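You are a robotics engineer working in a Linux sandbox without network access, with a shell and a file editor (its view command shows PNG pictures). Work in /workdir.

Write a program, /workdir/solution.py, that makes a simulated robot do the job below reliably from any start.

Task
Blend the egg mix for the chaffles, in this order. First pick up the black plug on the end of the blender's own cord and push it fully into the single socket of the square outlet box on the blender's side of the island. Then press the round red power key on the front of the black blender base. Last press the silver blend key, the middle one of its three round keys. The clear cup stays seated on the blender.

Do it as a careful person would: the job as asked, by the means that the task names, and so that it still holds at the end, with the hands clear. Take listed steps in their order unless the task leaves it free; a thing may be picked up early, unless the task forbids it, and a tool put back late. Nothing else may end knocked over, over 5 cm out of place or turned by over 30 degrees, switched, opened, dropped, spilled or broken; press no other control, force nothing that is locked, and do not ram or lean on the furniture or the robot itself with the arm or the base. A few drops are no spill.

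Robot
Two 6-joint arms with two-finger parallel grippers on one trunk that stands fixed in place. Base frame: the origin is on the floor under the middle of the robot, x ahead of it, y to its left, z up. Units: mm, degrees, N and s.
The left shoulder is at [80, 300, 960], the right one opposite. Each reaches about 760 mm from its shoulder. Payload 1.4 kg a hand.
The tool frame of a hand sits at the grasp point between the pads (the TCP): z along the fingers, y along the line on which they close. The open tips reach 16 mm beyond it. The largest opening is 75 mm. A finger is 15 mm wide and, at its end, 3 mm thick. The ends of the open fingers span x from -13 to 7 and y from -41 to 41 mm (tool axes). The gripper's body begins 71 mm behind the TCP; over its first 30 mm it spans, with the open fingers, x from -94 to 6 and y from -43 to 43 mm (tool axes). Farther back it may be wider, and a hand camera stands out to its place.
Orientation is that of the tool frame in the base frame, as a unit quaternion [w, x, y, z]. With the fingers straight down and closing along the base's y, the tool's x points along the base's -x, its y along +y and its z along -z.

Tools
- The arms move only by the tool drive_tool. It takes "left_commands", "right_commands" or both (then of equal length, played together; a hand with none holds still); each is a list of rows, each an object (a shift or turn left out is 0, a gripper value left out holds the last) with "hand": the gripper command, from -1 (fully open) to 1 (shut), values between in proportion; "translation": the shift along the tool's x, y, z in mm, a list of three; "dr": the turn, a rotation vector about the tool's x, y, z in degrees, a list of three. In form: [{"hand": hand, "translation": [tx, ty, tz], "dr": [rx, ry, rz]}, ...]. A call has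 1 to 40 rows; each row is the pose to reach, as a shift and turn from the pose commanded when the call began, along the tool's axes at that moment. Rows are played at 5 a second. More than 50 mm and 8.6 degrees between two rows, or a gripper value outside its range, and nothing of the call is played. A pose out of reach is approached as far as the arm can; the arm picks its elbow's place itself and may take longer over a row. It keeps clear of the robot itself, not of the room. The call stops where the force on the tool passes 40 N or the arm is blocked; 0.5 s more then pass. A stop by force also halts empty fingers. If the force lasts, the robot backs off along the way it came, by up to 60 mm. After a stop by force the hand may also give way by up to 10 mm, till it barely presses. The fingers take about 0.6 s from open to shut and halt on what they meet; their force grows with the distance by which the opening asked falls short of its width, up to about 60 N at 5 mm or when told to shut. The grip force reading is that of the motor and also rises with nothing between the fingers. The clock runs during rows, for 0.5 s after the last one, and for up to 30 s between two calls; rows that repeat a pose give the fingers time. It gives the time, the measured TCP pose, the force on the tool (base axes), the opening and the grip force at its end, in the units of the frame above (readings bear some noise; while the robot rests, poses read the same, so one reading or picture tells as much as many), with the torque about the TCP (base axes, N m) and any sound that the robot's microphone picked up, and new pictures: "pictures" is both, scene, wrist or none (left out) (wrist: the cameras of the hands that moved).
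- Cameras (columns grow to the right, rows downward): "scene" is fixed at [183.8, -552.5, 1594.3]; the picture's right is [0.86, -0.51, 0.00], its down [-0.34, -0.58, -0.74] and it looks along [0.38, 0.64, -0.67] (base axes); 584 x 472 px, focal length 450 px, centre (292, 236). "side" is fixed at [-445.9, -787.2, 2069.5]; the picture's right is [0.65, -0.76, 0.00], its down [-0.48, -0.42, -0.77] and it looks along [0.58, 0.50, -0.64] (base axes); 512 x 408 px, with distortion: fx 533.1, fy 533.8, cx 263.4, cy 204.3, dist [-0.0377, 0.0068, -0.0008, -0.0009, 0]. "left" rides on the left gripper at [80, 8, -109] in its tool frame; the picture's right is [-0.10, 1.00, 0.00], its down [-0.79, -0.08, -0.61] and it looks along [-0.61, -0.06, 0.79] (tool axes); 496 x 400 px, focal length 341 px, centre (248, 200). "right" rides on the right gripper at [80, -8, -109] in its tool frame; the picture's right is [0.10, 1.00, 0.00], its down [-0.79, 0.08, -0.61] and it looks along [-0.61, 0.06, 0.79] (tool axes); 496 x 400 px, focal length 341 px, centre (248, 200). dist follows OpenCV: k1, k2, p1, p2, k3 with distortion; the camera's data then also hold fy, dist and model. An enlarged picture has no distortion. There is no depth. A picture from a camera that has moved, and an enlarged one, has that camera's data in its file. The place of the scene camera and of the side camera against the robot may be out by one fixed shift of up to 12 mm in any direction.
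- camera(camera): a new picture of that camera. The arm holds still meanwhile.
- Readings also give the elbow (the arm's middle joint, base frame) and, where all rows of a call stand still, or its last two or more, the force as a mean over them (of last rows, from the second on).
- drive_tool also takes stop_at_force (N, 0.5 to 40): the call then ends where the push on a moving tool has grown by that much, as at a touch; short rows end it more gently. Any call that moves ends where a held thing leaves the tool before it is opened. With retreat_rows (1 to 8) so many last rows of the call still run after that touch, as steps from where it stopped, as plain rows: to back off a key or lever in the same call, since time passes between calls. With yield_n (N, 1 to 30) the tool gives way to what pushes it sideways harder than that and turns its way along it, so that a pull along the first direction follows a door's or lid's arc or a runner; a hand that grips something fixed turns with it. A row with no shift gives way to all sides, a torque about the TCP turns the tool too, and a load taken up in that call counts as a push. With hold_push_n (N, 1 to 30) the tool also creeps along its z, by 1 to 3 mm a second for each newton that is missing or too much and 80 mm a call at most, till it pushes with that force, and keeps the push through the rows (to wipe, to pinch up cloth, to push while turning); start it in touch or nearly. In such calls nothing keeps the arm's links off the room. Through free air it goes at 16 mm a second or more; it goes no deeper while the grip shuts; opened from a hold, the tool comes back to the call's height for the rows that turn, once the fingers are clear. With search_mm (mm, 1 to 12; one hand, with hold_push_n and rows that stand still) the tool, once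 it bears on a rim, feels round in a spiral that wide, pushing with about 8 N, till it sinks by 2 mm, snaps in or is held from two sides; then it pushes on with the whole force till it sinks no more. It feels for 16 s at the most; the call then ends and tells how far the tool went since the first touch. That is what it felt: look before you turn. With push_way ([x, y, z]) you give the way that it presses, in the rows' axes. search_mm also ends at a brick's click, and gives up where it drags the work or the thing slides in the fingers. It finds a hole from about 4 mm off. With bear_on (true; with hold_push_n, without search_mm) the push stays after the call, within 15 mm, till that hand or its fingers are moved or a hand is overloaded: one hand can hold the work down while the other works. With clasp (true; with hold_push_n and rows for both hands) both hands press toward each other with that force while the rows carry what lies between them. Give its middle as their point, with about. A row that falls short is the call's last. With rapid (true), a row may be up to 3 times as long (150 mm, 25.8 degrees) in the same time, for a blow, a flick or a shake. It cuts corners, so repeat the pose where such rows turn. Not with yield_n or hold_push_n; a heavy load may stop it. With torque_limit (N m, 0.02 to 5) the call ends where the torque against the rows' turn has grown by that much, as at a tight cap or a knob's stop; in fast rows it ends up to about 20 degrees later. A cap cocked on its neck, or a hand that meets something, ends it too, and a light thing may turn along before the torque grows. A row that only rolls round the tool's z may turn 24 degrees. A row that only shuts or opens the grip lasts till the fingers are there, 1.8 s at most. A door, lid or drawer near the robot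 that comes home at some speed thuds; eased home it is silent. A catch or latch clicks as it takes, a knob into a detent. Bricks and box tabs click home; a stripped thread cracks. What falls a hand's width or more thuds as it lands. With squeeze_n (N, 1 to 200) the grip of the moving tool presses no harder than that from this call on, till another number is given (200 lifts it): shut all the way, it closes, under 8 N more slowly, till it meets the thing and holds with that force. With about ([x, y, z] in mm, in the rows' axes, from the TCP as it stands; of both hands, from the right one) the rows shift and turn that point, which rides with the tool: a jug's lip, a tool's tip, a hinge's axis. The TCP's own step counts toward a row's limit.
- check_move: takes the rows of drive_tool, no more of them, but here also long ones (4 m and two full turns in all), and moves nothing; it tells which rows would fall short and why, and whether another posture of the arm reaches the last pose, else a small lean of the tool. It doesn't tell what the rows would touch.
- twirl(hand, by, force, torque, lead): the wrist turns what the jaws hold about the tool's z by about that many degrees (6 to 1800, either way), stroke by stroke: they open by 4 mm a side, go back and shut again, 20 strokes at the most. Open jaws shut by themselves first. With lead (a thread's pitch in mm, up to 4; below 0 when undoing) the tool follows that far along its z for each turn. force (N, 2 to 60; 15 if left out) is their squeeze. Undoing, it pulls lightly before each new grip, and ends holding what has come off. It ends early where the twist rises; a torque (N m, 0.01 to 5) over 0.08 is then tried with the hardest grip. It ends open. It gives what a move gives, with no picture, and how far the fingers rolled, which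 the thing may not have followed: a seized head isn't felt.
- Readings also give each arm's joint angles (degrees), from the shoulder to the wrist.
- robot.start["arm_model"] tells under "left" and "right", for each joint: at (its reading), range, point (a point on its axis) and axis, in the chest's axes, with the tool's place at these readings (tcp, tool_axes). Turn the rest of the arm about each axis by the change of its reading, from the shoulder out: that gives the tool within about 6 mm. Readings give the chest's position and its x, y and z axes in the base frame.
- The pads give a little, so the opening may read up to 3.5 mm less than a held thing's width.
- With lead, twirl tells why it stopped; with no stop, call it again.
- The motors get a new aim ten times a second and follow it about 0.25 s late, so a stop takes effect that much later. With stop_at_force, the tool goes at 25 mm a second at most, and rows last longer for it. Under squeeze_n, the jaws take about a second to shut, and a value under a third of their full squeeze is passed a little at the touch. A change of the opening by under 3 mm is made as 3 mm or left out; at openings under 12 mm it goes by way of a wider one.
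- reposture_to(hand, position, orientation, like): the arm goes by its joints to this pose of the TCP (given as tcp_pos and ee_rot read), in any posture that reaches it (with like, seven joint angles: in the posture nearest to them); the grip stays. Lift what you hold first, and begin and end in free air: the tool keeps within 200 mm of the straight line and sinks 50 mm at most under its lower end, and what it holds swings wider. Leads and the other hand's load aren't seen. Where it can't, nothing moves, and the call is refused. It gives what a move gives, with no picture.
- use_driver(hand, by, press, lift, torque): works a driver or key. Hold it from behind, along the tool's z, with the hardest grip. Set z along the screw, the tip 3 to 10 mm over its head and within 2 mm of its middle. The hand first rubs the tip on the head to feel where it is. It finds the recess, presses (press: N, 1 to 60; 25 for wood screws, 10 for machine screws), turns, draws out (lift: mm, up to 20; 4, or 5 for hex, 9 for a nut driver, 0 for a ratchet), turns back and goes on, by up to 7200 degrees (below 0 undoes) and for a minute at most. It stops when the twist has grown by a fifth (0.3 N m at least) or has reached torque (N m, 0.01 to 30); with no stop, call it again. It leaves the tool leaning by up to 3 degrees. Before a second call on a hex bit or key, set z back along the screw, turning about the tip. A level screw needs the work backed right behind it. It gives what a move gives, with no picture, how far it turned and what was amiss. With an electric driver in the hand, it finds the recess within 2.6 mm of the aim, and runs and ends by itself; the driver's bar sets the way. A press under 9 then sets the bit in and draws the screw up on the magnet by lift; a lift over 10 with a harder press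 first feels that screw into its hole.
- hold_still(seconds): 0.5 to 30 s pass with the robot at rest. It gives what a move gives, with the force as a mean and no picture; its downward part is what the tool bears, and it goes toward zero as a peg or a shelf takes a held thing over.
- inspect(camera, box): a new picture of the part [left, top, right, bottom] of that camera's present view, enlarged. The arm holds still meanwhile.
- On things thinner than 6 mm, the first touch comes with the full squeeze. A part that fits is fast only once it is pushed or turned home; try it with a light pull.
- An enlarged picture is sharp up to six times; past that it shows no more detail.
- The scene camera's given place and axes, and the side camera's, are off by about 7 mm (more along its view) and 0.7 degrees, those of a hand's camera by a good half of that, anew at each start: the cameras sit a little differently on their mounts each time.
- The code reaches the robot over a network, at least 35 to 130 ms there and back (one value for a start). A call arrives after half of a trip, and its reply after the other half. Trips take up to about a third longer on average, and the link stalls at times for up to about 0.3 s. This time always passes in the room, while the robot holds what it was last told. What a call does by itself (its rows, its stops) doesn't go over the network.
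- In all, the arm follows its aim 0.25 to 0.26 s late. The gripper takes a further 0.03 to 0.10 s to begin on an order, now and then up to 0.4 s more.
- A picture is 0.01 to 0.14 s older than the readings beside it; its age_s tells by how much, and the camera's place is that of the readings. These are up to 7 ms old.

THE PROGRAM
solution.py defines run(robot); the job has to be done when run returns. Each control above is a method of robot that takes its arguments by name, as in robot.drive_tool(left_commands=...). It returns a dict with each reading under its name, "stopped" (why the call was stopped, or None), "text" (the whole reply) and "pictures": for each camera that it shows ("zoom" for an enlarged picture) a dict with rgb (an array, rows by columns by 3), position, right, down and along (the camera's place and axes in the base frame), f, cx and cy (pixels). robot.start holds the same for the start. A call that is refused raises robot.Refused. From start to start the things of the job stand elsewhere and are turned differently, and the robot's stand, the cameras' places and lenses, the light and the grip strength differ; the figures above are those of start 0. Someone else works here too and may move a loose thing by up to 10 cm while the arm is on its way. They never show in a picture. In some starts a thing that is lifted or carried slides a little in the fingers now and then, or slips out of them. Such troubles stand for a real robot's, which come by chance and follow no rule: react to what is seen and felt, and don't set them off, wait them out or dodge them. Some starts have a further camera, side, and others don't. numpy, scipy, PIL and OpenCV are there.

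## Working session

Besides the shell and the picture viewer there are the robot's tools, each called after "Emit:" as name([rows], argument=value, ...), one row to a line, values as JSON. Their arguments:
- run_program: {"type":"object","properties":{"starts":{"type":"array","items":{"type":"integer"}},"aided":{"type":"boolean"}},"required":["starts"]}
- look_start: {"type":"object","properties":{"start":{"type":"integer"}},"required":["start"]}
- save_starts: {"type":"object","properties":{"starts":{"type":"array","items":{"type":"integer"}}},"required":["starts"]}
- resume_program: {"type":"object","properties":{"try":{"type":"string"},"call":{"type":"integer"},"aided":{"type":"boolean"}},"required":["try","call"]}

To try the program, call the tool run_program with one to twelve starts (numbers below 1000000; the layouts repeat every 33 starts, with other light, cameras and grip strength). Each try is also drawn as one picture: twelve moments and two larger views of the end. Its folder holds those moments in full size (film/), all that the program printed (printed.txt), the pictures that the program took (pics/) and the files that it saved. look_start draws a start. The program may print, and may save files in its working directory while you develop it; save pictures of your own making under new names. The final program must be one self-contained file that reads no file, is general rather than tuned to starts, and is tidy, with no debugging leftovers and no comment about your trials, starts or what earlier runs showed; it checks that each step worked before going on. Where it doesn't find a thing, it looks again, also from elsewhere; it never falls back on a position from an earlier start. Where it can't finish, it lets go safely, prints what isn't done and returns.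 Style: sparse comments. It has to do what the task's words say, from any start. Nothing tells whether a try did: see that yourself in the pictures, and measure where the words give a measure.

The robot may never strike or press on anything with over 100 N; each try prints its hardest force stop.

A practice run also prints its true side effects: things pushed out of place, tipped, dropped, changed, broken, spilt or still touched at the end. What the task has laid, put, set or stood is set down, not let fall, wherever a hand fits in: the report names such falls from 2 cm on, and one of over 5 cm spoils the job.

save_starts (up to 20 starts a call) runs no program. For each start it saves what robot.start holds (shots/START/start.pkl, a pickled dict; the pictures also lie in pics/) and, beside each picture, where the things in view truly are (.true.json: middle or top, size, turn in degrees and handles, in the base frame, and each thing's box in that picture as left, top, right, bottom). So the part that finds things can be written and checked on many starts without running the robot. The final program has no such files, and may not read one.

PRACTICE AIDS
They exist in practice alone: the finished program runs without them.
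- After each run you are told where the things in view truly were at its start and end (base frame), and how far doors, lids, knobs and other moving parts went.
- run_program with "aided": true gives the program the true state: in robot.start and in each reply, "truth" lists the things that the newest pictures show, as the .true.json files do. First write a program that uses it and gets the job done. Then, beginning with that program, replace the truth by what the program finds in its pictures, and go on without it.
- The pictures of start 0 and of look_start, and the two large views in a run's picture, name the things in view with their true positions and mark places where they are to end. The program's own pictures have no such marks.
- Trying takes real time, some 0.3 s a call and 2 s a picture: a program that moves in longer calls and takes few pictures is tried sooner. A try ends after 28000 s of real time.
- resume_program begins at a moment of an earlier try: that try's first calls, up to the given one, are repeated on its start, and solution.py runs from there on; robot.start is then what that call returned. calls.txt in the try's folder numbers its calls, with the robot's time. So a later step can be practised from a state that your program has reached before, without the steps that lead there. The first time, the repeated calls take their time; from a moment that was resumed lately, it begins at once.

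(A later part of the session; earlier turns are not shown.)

Emit:
run_program(starts=[4,6,7,8,10,11,12,14], aided=true)

```text
start 4: the program ran to its end; ended at 114 s after 92 calls; force stops 0; side effects: none; picture: runs/019_start4/film.png
truly, at the start (base frame, mm): blender plug middle [606.0, 109.0, 947.0], turned -68.0 degrees; socket middle [589.0, 313.0, 948.0], turned 135.0 degrees; power key middle [620.0, -86.0, 1016.0], slid to -0.0 (shut 0.0, open 2.0); blend key middle [647.0, -110.0, 1016.0], slid to -0.0 (shut 0.0, open 2.0); blender cord middle [653.0, 143.0, 937.0]; measuring jug middle [712.0, 387.0, 986.0], turned 135.0 degrees; pulse key middle [674.0, -134.0, 1016.0], slid to -0.0 (shut 0.0, open 2.0); blender base middle [704.0, -38.0, 1020.0], turned 139.0 degrees
truly, at the end (base frame, mm): blender plug middle [588.0, 314.0, 983.0], turned -45.0 degrees; socket middle [589.0, 313.0, 948.0], turned 135.0 degrees; power key middle [620.0, -86.0, 1016.0], slid to -0.0 (shut 0.0, open 2.0); blend key middle [647.0, -110.0, 1016.0], slid to -0.0 (shut 0.0, open 2.0); pulse key middle [674.0, -134.0, 1016.0], slid to -0.0 (shut 0.0, open 2.0); blender base middle [704.0, -38.0, 1020.0], turned 139.0 degrees; blender lid middle [721.0, -25.0, 1107.0], turned 139.0 degrees; blender cup middle [721.0, -25.0, 1195.0], turned 139.0 degrees; blender cord middle [589.0, 231.0, 967.0]; measuring jug middle [712.0, 387.0, 986.0], turned 135.0 degrees; square white bowl middle [930.0, -103.0, 945.0], turned 143.0 degrees
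truly, parts that move: power key slides from 0 (shut) to 2 (open) mm: -0 at the start, -0 to -0 on the way, -0 at the end; blend key slides from 0 (shut) to 2 (open) mm: -0 at the start, -0 to -0 on the way, -0 at the end; pulse key slides from 0 (shut) to 2 (open) mm: -0 at the start, -0 to -0 on the way, -0 at the end
Not done: the blender did not answer its power key

start 6: the program ran to its end; ended at 101 s after 74 calls; force stops 0; side effects: blender plug was dropped, not set down; picture: runs/019_start6/film.png
truly, at the start (base frame, mm): blender plug middle [633.0, 53.0, 947.0], turned 145.0 degrees; socket middle [624.0, 278.0, 948.0], turned 135.0 degrees; power key middle [655.0, -122.0, 1016.0], slid to -0.0 (shut 0.0, open 2.0); blend key middle [682.0, -145.0, 1016.0], slid to -0.0 (shut 0.0, open 2.0); pulse key middle [710.0, -169.0, 1016.0], slid to -0.0 (shut 0.0, open 2.0); measuring jug middle [747.0, 351.0, 986.0], turned 135.0 degrees; blender cord middle [704.0, 73.0, 936.0]; blender base middle [740.0, -74.0, 1020.0], turned 139.0 degrees
truly, at the end (base frame, mm): blender plug middle [634.0, 121.0, 628.0], turned 137.0 degrees; socket middle [624.0, 278.0, 948.0], turned 135.0 degrees; power key middle [655.0, -122.0, 1016.0], slid to -0.0 (shut 0.0, open 2.0); blend key middle [682.0, -145.0, 1016.0], slid to -0.0 (shut 0.0, open 2.0); pulse key middle [710.0, -169.0, 1016.0], slid to -0.0 (shut 0.0, open 2.0); measuring jug middle [747.0, 351.0, 986.0], turned 135.0 degrees; blender cord middle [641.0, 104.0, 825.0]; blender lid middle [756.0, -60.0, 1107.0], turned 139.0 degrees; blender base middle [740.0, -74.0, 1020.0], turned 139.0 degrees
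truly, parts that move: power key slides from 0 (shut) to 2 (open) mm: -0 at the start, -0 to -0 on the way, -0 at the end; blend key slides from 0 (shut) to 2 (open) mm: -0 at the start, -0 to -0 on the way, -0 at the end; pulse key slides from 0 (shut) to 2 (open) mm: -0 at the start, -0 to -0 on the way, -0 at the end
Not done: the plug went out of sight

start 7: the program ran to its end; ended at 103 s after 71 calls; force stops 0; side effects: none; picture: runs/019_start7/film.png
truly, at the start (base frame, mm): blender plug middle [638.0, 84.0, 947.0], turned 76.0 degrees; socket middle [624.0, 278.0, 948.0], turned 135.0 degrees; power key middle [655.0, -122.0, 1016.0], slid to -0.0 (shut 0.0, open 2.0); blend key middle [682.0, -145.0, 1016.0], slid to -0.0 (shut 0.0, open 2.0); pulse key middle [710.0, -169.0, 1016.0], slid to -0.0 (shut 0.0, open 2.0); measuring jug middle [747.0, 351.0, 986.0], turned 135.0 degrees; blender cord middle [701.0, 77.0, 936.0]; blender base middle [740.0, -74.0, 1020.0], turned 139.0 degrees
truly, at the end (base frame, mm): blender plug middle [624.0, 278.0, 980.0], turned 135.0 degrees; socket middle [624.0, 278.0, 948.0], turned 135.0 degrees; power key middle [655.0, -122.0, 1016.0], slid to -0.0 (shut 0.0, open 2.0); blend key middle [682.0, -145.0, 1016.0], slid to -0.0 (shut 0.0, open 2.0); blender cord middle [679.0, 159.0, 949.0]; pulse key middle [710.0, -169.0, 1016.0], slid to -0.0 (shut 0.0, open 2.0); measuring jug middle [747.0, 351.0, 986.0], turned 135.0 degrees; blender base middle [740.0, -74.0, 1020.0], turned 139.0 degrees; blender lid middle [756.0, -60.0, 1107.0], turned 139.0 degrees
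truly, parts that move: power key slides from 0 (shut) to 2 (open) mm: -0 at the start, -0 to -0 on the way, -0 at the end; blend key slides from 0 (shut) to 2 (open) mm: -0 at the start, -0 to -0 on the way, -0 at the end; pulse key slides from 0 (shut) to 2 (open) mm: -0 at the start, -0 to -0 on the way, -0 at the end
Not done: the plug went out of sight

start 8: the program ran to its end; ended at 107 s after 90 calls; force stops 0; side effects: none; picture: runs/019_start8/film.png
truly, at the start (base frame, mm): blender plug middle [559.0, 64.0, 947.0], turned -104.0 degrees; socket middle [589.0, 313.0, 948.0], turned 135.0 degrees; power key middle [620.0, -86.0, 1016.0], slid to -0.0 (shut 0.0, open 2.0); blend key middle [647.0, -110.0, 1016.0], slid to -0.0 (shut 0.0, open 2.0); blender cord middle [630.0, 126.0, 937.0]; measuring jug middle [712.0, 387.0, 986.0], turned 135.0 degrees; pulse key middle [674.0, -134.0, 1016.0], slid to -0.0 (shut 0.0, open 2.0); blender base middle [704.0, -38.0, 1020.0], turned 139.0 degrees
truly, at the end (base frame, mm): blender plug middle [589.0, 313.0, 974.0], turned -45.0 degrees; socket middle [589.0, 313.0, 948.0], turned 135.0 degrees; power key middle [620.0, -86.0, 1016.0], slid to -0.0 (shut 0.0, open 2.0); blend key middle [647.0, -110.0, 1016.0], slid to -0.0 (shut 0.0, open 2.0); blender cord middle [650.0, 195.0, 945.0]; pulse key middle [674.0, -134.0, 1016.0], slid to -0.0 (shut 0.0, open 2.0); measuring jug middle [712.0, 387.0, 986.0], turned 135.0 degrees; blender lid middle [721.0, -25.0, 1107.0], turned 139.0 degrees; blender base middle [704.0, -38.0, 1020.0], turned 139.0 degrees; blender cup middle [721.0, -25.0, 1195.0], turned 139.0 degrees
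truly, parts that move: power key slides from 0 (shut) to 2 (open) mm: -0 at the start, -0 to -0 on the way, -0 at the end; blend key slides from 0 (shut) to 2 (open) mm: -0 at the start, -0 to -0 on the way, -0 at the end; pulse key slides from 0 (shut) to 2 (open) mm: -0 at the start, -0 to -0 on the way, -0 at the end

start 10: the program ran to its end; ended at 91 s after 73 calls; force stops 0; side effects: none; picture: runs/019_start10/film.png
truly, at the start (base frame, mm): blender plug middle [579.0, 127.0, 947.0], turned 128.0 degrees; socket middle [589.0, 384.0, 948.0], turned 135.0 degrees; power key middle [620.0, -16.0, 1016.0], slid to -0.0 (shut 0.0, open 2.0); blend key middle [647.0, -39.0, 1016.0], slid to -0.0 (shut 0.0, open 2.0); blender cord middle [655.0, 166.0, 936.0]; measuring jug middle [712.0, 457.0, 986.0], turned 135.0 degrees; pulse key middle [674.0, -63.0, 1016.0], slid to -0.0 (shut 0.0, open 2.0); blender base middle [704.0, 32.0, 1020.0], turned 139.0 degrees
truly, at the end (base frame, mm): blender plug middle [588.0, 385.0, 974.0], turned 135.0 degrees; socket middle [589.0, 384.0, 948.0], turned 135.0 degrees; power key middle [620.0, -16.0, 1016.0], slid to -0.0 (shut 0.0, open 2.0); blend key middle [647.0, -39.0, 1016.0], slid to -0.0 (shut 0.0, open 2.0); measuring jug middle [712.0, 457.0, 986.0], turned 135.0 degrees; blender cord middle [664.0, 256.0, 944.0]; pulse key middle [674.0, -63.0, 1016.0], slid to -0.0 (shut 0.0, open 2.0); blender lid middle [721.0, 46.0, 1107.0], turned 139.0 degrees; blender base middle [704.0, 32.0, 1020.0], turned 139.0 degrees
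truly, parts that move: power key slides from 0 (shut) to 2 (open) mm: -0 at the start, -0 to -0 on the way, -0 at the end; blend key slides from 0 (shut) to 2 (open) mm: -0 at the start, -0 to -0 on the way, -0 at the end; pulse key slides from 0 (shut) to 2 (open) mm: -0 at the start, -0 to -0 on the way, -0 at the end

start 11: the program ran to its end; ended at 191 s after 152 calls; force stops 0; side effects: none; picture: runs/019_start11/film.png
truly, at the start (base frame, mm): blender plug middle [551.0, 16.0, 947.0], turned -141.0 degrees; socket middle [589.0, 313.0, 948.0], turned 135.0 degrees; power key middle [620.0, -86.0, 1016.0], slid to -0.0 (shut 0.0, open 2.0); blend key middle [647.0, -110.0, 1016.0], slid to -0.0 (shut 0.0, open 2.0); blender cord middle [617.0, 104.0, 936.0]; measuring jug middle [712.0, 387.0, 986.0], turned 135.0 degrees; pulse key middle [674.0, -134.0, 1016.0], slid to -0.0 (shut 0.0, open 2.0); blender base middle [704.0, -38.0, 1020.0], turned 139.0 degrees
truly, at the end (base frame, mm): blender plug middle [589.0, 313.0, 974.0], turned -45.0 degrees; socket middle [589.0, 313.0, 948.0], turned 135.0 degrees; power key middle [620.0, -86.0, 1016.0], slid to -0.0 (shut 0.0, open 2.0); blend key middle [647.0, -110.0, 1016.0], slid to -0.0 (shut 0.0, open 2.0); blender cord middle [580.0, 204.0, 954.0]; pulse key middle [674.0, -134.0, 1016.0], slid to -0.0 (shut 0.0, open 2.0); measuring jug middle [712.0, 387.0, 986.0], turned 135.0 degrees; blender base middle [704.0, -38.0, 1020.0], turned 139.0 degrees; blender lid middle [721.0, -25.0, 1107.0], turned 139.0 degrees; blender cup middle [721.0, -25.0, 1195.0], turned 139.0 degrees
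truly, parts that move: power key slides from 0 (shut) to 2 (open) mm: -0 at the start, -0 to -0 on the way, -0 at the end; blend key slides from 0 (shut) to 2 (open) mm: -0 at the start, -0 to -0 on the way, -0 at the end; pulse key slides from 0 (shut) to 2 (open) mm: -0 at the start, -0 to -0 on the way, -0 at the end

start 12: the program ran to its end; ended at 268 s after 188 calls; force stops 0; side effects: none; picture: runs/019_start12/film.png
truly, at the start (base frame, mm): blender plug middle [539.0, 109.0, 947.0], turned -48.0 degrees; socket middle [554.0, 349.0, 948.0], turned 135.0 degrees; power key middle [585.0, -51.0, 1016.0], slid to -0.0 (shut 0.0, open 2.0); blend key middle [612.0, -75.0, 1016.0], slid to -0.0 (shut 0.0, open 2.0); blender cord middle [570.0, 173.0, 936.0]; pulse key middle [639.0, -98.0, 1016.0], slid to -0.0 (shut 0.0, open 2.0); measuring jug middle [677.0, 422.0, 986.0], turned 135.0 degrees; blender base middle [669.0, -3.0, 1020.0], turned 139.0 degrees
truly, at the end (base frame, mm): blender plug middle [553.0, 349.0, 977.0], turned -45.0 degrees; socket middle [554.0, 349.0, 948.0], turned 135.0 degrees; power key middle [540.0, -5.0, 1016.0], slid to -0.0 (shut 0.0, open 2.0); blend key middle [564.0, -31.0, 1016.0], slid to -0.0 (shut 0.0, open 2.0); blender cord middle [512.0, 261.0, 924.0]; pulse key middle [589.0, -57.0, 1016.0], slid to -0.0 (shut 0.0, open 2.0); measuring jug middle [677.0, 422.0, 986.0], turned 135.0 degrees; blender lid middle [645.0, 45.0, 1107.0], turned 132.0 degrees; blender base middle [629.0, 34.0, 1020.0], turned 133.0 degrees; blender cup middle [645.0, 45.0, 1195.0], turned 132.0 degrees
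truly, parts that move: power key slides from 0 (shut) to 2 (open) mm: -0 at the start, -0 to -0 on the way, -0 at the end; blend key slides from 0 (shut) to 2 (open) mm: -0 at the start, -0 to -0 on the way, -0 at the end; pulse key slides from 0 (shut) to 2 (open) mm: -0 at the start, -0 to -0 on the way, -0 at the end
Not done: the plug did not go home

start 14: the program ran to its end; ended at 138 s after 106 calls; force stops 0; side effects: none; picture: runs/019_start14/film.png
truly, at the start (base frame, mm): blender plug middle [628.0, 71.0, 947.0], turned -147.0 degrees; socket middle [589.0, 313.0, 948.0], turned 135.0 degrees; power key middle [620.0, -86.0, 1016.0], slid to -0.0 (shut 0.0, open 2.0); blend key middle [647.0, -110.0, 1016.0], slid to -0.0 (shut 0.0, open 2.0); blender cord middle [678.0, 114.0, 936.0]; measuring jug middle [712.0, 387.0, 986.0], turned 135.0 degrees; pulse key middle [674.0, -134.0, 1016.0], slid to -0.0 (shut 0.0, open 2.0); blender base middle [704.0, -38.0, 1020.0], turned 139.0 degrees
truly, at the end (base frame, mm): blender plug middle [700.0, 113.0, 934.0], turned -88.0 degrees; socket middle [589.0, 313.0, 948.0], turned 135.0 degrees; power key middle [620.0, -86.0, 1016.0], slid to -0.0 (shut 0.0, open 2.0); blend key middle [647.0, -110.0, 1016.0], slid to -0.0 (shut 0.0, open 2.0); pulse key middle [674.0, -134.0, 1016.0], slid to -0.0 (shut 0.0, open 2.0); blender cord middle [665.0, 137.0, 937.0]; measuring jug middle [712.0, 387.0, 986.0], turned 135.0 degrees; blender lid middle [721.0, -25.0, 1107.0], turned 139.0 degrees; blender base middle [704.0, -38.0, 1020.0], turned 139.0 degrees; blender cup middle [721.0, -25.0, 1195.0], turned 139.0 degrees
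truly, parts that move: power key slides from 0 (shut) to 2 (open) mm: -0 at the start, -0 to -0 on the way, -0 at the end; blend key slides from 0 (shut) to 2 (open) mm: -0 at the start, -0 to -0 on the way, -0 at the end; pulse key slides from 0 (shut) to 2 (open) mm: -0 at the start, -0 to -0 on the way, -0 at the end
Not done: the plug cannot be seen over the socket
```

```bash
cd /workdir; for n in 4 6 7; do echo == $n; cut -c1-190 runs/019_start$n/dbg.txt | grep -v '^calib\|^socket\|^panel'; done
```

```text
== 4
14s  survey S [3.5 0.9] -45.0 K [ 2.8 -4.7] -43.2
16s #0 guess left 0.87 0.93 at [612.6 109.6 946.5] yaw 111 tilt 2 | true [606. 109. 947.] -68.0 2
  grasp az roll skew slant girth spare room worth [-66.    0.    3.9  57.3  20.   37.6   8.7  42.2]
26s #1 see left 0.92 0.91 off [-5.4 -1.8 -2.1 -0.6  1.7  0.3] at [607.6 108.  944.4] yaw 111 tilt 1 | true [606. 109. 947.] -68.0 2
  grasp az roll skew slant girth spare room worth [-66.    0.    2.9  57.4  20.   37.7  13.4  41.6]
   miss [ 6.1 -3.  76.3]
30s #2 see left 0.91 0.90 off [-2.1 -4.5 -1.3  0.7 -6.7 -1.3] at [603.8 103.4 946.2] yaw 110 tilt 7 | true [601. 109. 948.] -70.0 10
  grasp az roll skew slant girth spare room worth [-66.    0.    8.1  55.4  20.   38.1  17.1  39.5]
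   miss [ 0.2 -6.7 42.2]
32s #3 see left 0.91 0.89 off [-1.5  1.1  0.9  3.3 -5.1  0.6] at [601.  103.6 948.4] yaw 110 tilt 13 | true [599. 106. 947.] -70.0 14
   miss [ 2.4 -1.7 13. ]
35s #4 see left 0.86 0.81 off [-0.2 -1.5 -0.   1.8 -2.8  1.6] at [600.1 101.6 948.2] yaw 112 tilt 16 | true [597. 106. 946.] -70.0 18
   miss [-1.5 -2.   1.6]
37s  shut 19.2  | true [599. 106. 948.] -66.0 10
40s #5 see left 0.85 0.76 off [ 0.4  0.8  0.2  1.9 -1.1 -0. ] at [ 600.7  103.2 1017.4] yaw 114 tilt 8 | true [ 598.  105. 1015.] -66.0 10
   held [-0.7 -0.4 -0.2] 56.72 [ 0. -1. -0.]
44s #6 both 0.71 0.84 rel [-0.5  0.7 44.8] yaw 179.9 lean [ 2.5 -1.3] | true [-0.7  0.7 45.5] -46.0 0
46s #7 both 0.76 0.72 rel [-3.7  1.3 36.7] yaw 180.8 lean [-0.6 -0.6] | true [-2.8  1.4 36.5] -45.0 2
49s #8 both 0.81 0.66 rel [ 1.7  0.7 23.1] yaw 178.7 lean [-1.9  0.4] | true [-0.   1.4 23.5] -46.0 2
52s #9 both 0.79 0.62 rel [-0.6 -1.1 22.9] yaw 180.5 lean [1.8 0.1] | true [-2.1 -0.7 23.5] -44.0 1
55s #10 both 0.81 0.67 rel [ 2.2 -0.7 21.8] yaw 176.3 lean [-0.   0.7] | true [ 0.   0.  22.5] -45.0 2
57s #11 both 0.79 0.50 rel [-0.7  1.1 22.2] yaw 183.0 lean [-0.6 -0.1] | true [-3.5  0.7 23.5] -41.0 2
60s #12 both 0.80 0.56 rel [-0.6 -0.1 19.9] yaw 180.1 lean [4.9 0.2] | true [-2.1  0.7 20.5] -44.0 1
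64s #13 both 0.80 0.43 rel [ 2.8 -1.7 24.8] yaw 178.4 lean [-2.8  0.2] | true [-1.4 -1.4 25.5] -45.0 6
70s  entered  | true [-2.1  0.7 12.5] -44.0 4
pushed 27 None
75s #14 both out 0.46 0.84 rel [0.1 1.1 0.2] yaw 180.1 lean [0.1 0.4] | true [-2.8 -0.  10.5] -45.0 5
79s #15 both out 0.85 0.42 rel [ 0.5 -0.4  5.9] yaw 180.2 lean [1.7 2.6] | true [-2.8 -0.  10.5] -45.0 4
85s #16 panel 0.97 [-2.1 -1.9 -2.9  3.1  0.8 -0.4] [-38.4  10.8  71.7] 
87s #17 panel 0.96 [-1.1  2.7  0.4  0.1  0.2  1.1] [-33.   -5.6  31.7] 
88s #18 panel 0.93 [-0.9  0.1  0.1 -0.1  0.1 -0. ] [-36.1   0.9   9.7] 
91s  press 6 click [-0.0, -0.0, -0.0]
92s #19 panel 0.97 [ 2.7 -4.1  0.3 -0.  -0.1 -1.2] [-39.5   2.1  74.7] 
display 0.0 0.0 False
93s #20 panel 0.95 [-1.4  2.9 -0.1 -0.1  0.1  0.8] [-39.8  -1.2  37.3] 
97s #21 panel 0.93 [-0.9  0.4 -0.4  0.1 -0.   0.5] [-35.1   0.6   8.5] 
99s  press 8 click [-0.0, -0.0, -0.0]
100s #22 panel 0.97 [ 3.1 -3.9  0.7  0.  -0.1 -1.2] [-39.2  -0.   74. ] 
display 0.0 0.0 False
102s #23 panel 0.96 [-1.3  3.2 -0.6  0.   0.1  0.8] [-34.8   2.8  38.1] 
103s #24 panel 0.93 [-1.2  0.5 -0.  -0.  -0.   0.4] [-35.3   0.1   9.3] 
106s  press 11 click [-0.0, -0.0, -0.0]
107s #25 panel 0.97 [ 2.9 -4.6  0.6 -0.  -0.1 -1.2] [-40.7  -3.   72.2] 
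display 0.0 0.0 False
108s #26 panel 0.96 [-1.1  3.3 -0.5 -0.1  0.1  0.7] [-38.4   1.8  38.1] 
110s #27 panel 0.93 [-1.1  0.6  0.1  0.  -0.   0.5] [-35.5   0.2   9.4] 
113s  press 15 click, click [-0.0, -0.0, -0.0]
114s #28 panel 0.97 [ 2.8 -4.6  0.9 -0.  -0.  -1.1] [-41.8  -5.1  69.7] 
display 0.0 0.0 False
FAILED the blender did not answer its power key
cpu 19.47 real 262.36 heard [(90.8, 'click'), (99.3, 'click'), (106.0, 'click'), (112.7, 'click, click')]
== 6
8s  survey S [ -0.2 -10.1] -47.8 K [-1.1 -7.8] -43.7
11s #0 guess left 0.73 0.86 at [632.9  38.7 950. ] yaw 143 tilt 1 | true [633.  53. 947.] 145.0 1
  grasp az roll skew slant girth spare room worth [-38.    0.    1.2  58.3  20.   57.4  19.3  43.4]
20s #1 see left 0.93 0.93 off [ 1.9 11.2  6.4  0.3 -3.2 -0.1] at [634.   49.7 956.3] yaw 142 tilt 4 | true [633.  53. 947.] 145.0 1
  grasp az roll skew slant girth spare room worth [-38.    0.    3.2  56.   20.   57.5  17.2  41.7]
   miss [17.7 11.3 77.9]
22s #2 see left 0.87 0.87 off [-2.4  1.1 -0.3  0.9  1.3 -0. ] at [631.9  50.6 947.6] yaw 142 tilt 3 | true [633.  53. 947.] 145.0 1
  grasp az roll skew slant girth spare room worth [-38.    0.    3.1  57.6  20.   58.4  16.9  42.3]
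   miss [-4.7  3.  35.5]
25s #3 see left 0.86 0.83 off [ 2.4 -4.8 -1.1  0.3  1.5 -0.5] at [634.7  45.7 946.5] yaw 142 tilt 3 | true [633.  53. 947.] 145.0 1
   miss [ 3.3 -2.  19.2]
27s #4 see left 0.86 0.84 off [-2.6  2.   0.6 -0.8 -2.1  1.4] at [631.6  47.8 947.1] yaw 143 tilt 3 | true [633.  53. 947.] 145.0 1
   miss [ 2.  -0.7 -2.9]
30s #5 see left 0.85 0.85 off [-0.4  0.9  0.9  2.9  3.9 -0.2] at [632.2  47.9 948. ] yaw 143 tilt 5 | true [633.  53. 947.] 145.0 1
   miss [4.1 0.7 2.5]
34s  shut 19.0  | true [634.  53. 947.] 145.0 0
36s #6 see left 0.90 0.90 off [-0.3  0.  -2.9  1.4 -0.6 -0.9] at [ 629.4   47.9 1004.3] yaw 142 tilt 5 | true [ 631.   53. 1006.] 145.0 1
   held [ 2.7 -0.2  2. ] 57.93 [ 0. -1. -0.]
40s #7 both 0.77 0.31 rel [-13.7   6.3  47. ] yaw 179.0 lean [-6.4 -0.8] | true [ 6.4 -7.8 53.5] 135.0 6
MISSED the plug cannot be seen over the socket
53s #8 guess left 0.87 0.63 at [540.  312.9 958.3] yaw -133 tilt 46 | true [634. 121. 628.] 137.0 69
53s #9 guess left 0.71 0.55 at [649.  222.3 931.3] yaw -150 tilt 62 | true [634. 121. 628.] 137.0 69
60s #10 guess left 0.64 0.65 at [498.4  -7.8 940.8] yaw -131 tilt 45 | true [634. 121. 628.] 137.0 69
60s #11 guess left 0.61 0.62 at [596.4 180.6 956.7] yaw -104 tilt 79 | true [634. 121. 628.] 137.0 69
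66s #12 guess right 0.59 0.54 at [509.8 -52.9 930.3] yaw -40 tilt 35 | true [634. 121. 628.] 137.0 69
66s #13 guess right 0.56 0.57 at [ 663.4 -149.5  937.2] yaw -47 tilt 49 | true [634. 121. 628.] 137.0 69
75s #14 guess left 0.69 0.58 at [702.8  65.9 970.2] yaw -136 tilt 46 | true [634. 121. 628.] 137.0 69
75s #15 guess left 0.63 0.70 at [502.2  77.  946.8] yaw -142 tilt 51 | true [634. 121. 628.] 137.0 69
83s #16 guess left 0.79 0.80 at [519.1 151.9 971.5] yaw -51 tilt 44 | true [634. 121. 628.] 137.0 69
  grasp az roll skew slant girth spare room worth [-34.   30.   17.8  58.9  20.   50.5  31.3  32. ]
90s #17 see left 0.36 -0.04 off [11.2 -9.9 -5.5  4.4 -2.6  1.9] at [530.1 140.9 965.1] yaw -49 tilt 49 | true [634. 121. 628.] 137.0 69
MISSED the plug went out of sight
FAILED the plug went out of sight
cpu 32.92 real 196.45 heard []
== 7
8s  survey S [ 1. -5.] -46.8 K [-1.8 -0.3] -41.6
11s #0 guess left 0.78 0.89 at [640.5  76.8 947.6] yaw -106 tilt 1 | true [638.  84. 947.] 76.0 0
  grasp az roll skew slant girth spare room worth [-14.    0.    1.5  56.5  32.   61.5  16.9  38.8]
20s #1 see left 0.91 0.84 off [1.1 9.9 2.8 1.5 0.3 0. ] at [641.7  86.3 950.4] yaw -106 tilt 2 | true [638.  84. 947.] 76.0 0
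  grasp az roll skew slant girth spare room worth [-14.    0.    2.1  57.2  32.   62.1  17.1  38.5]
   miss [18.8 12.6 81.2]
22s #2 see left 0.87 0.87 off [ 0.  -0.1 -0.6  0.1 -0.2 -1.5] at [641.6  86.2 947.1] yaw -107 tilt 2 | true [638.  84. 947.] 76.0 0
  grasp az roll skew slant girth spare room worth [-14.    0.    3.4  57.   32.   62.2  17.2  37.9]
   miss [-0.4 -3.5 43.7]
24s #3 see left 0.87 0.81 off [ 0.6  0.7  0.5  0.  -0.2  2.2] at [642.2  86.9 948.3] yaw -105 tilt 2 | true [638.  84. 947.] 76.0 0
   miss [-1.5 -0.1 14.5]
27s #4 see left 0.88 0.82 off [ 0.4 -1.9 -0.1  0.8  3.4  0.3] at [643.5  84.8 948.2] yaw -105 tilt 3 | true [640.  84. 947.] 78.0 2
   miss [ 1.4 -2.7  0.5]
28s  shut 29.4  | true [641.  86. 948.] 79.0 6
31s #5 see left 0.90 0.83 off [-2.1 -1.  -1.  -3.9  4.5 -0.6] at [ 644.8   87.7 1008. ] yaw -102 tilt 6 | true [ 642.   85. 1006.] 80.0 6
   held [ 0.8  0.  -0.5] 60.61 [-1.  -0.   0.1]
37s #6 both 0.85 0.85 rel [ 5.9 -7.1 47.4] yaw -1.0 lean [-0.3 -1.5] | true [ 5.7 -7.1 47.5] 134.0 2
40s #7 both 0.87 0.79 rel [-3.   0.9 47.3] yaw 0.6 lean [-1. -1.] | true [-2.8 -0.  47.5] 135.0 2
42s #8 both 0.86 0.77 rel [ 1.6 -0.1 24.1] yaw 0.4 lean [-0.6 -0.8] | true [ 2.1 -0.7 24.5] 135.0 1
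45s #9 both 0.83 0.76 rel [-0.5  1.  24.5] yaw -1.3 lean [-0.   0.2] | true [-0.7  0.7 24.5] 134.0 0
47s #10 both 0.84 0.77 rel [ 0.6 -0.4 19.7] yaw 1.1 lean [0.2 0.4] | true [ 1.4 -1.4 20.5] 135.0 0
49s #11 both 0.83 0.76 rel [-0.6 -0.8 25.7] yaw 0.5 lean [0.1 1.4] | true [ 0.   0.  26.5] 134.0 0
52s #12 both 0.89 0.75 rel [-0.6 -0.5 20.4] yaw 0.0 lean [0.4 3.1] | true [ 0.  -1.4 20.5] 134.0 2
54s #13 both 0.85 0.95 rel [-0.3  1.5 22.2] yaw -1.6 lean [0.  0.2] | true [ 0.   0.  22.5] 134.0 4
60s  entered  | true [ 0.7 -2.1 13.5] 135.0 5
STOP left stopped in row 15 (left hand): the arm was blocked; the commanded pose is now the measured one
pushed 27 None
63s #14 both out 0.87 0.82 rel [ 0.8 -0.  11.4] yaw 0.7 lean [ 1.5 -0.5] | true [ 1.4 -2.8 11.5] 135.0 6
STOP left stopped in row 12 (left hand): the arm was blocked; the commanded pose is now the measured one
pushed 31 None
66s #15 both out 0.90 0.83 rel [ 0.7  0.4 10. ] yaw 0.8 lean [ 0.8 -1.2] | true [ 0.7 -2.1  9.5] 135.0 4
STOP left stopped in row 12 (left hand): the arm was blocked; the commanded pose is now the measured one
pushed 35 None
69s #16 both out 0.91 0.81 rel [-0.2 -0.1  6.2] yaw -0.1 lean [ 0.1 -0.2] | true [ 0.7 -0.7  6.5] 135.0 1
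MISSED the plug did not go home
83s #17 guess left 0.78 0.75 at [527.5 311.6 979.9] yaw -131 tilt 49 | true [624. 278. 980.] 135.0 1
83s #18 guess left 0.70 0.65 at [648.2 205.2 950.5] yaw -124 tilt 66 | true [624. 278. 980.] 135.0 1
  grasp az roll skew slant girth spare room worth [ 34.  -30.   21.7  56.8  20.   41.1  28.4  30.3]
92s #19 see left 0.32 0.03 off [ 5.6  4.3 -1.6 -0.9 -3.6 -0.4] at [532.6 316.1 977.7] yaw -131 tilt 53 | true [624. 278. 980.] 135.0 1
MISSED the plug went out of sight
FAILED the plug went out of sight
cpu 19.65 real 231.4 heard []
```

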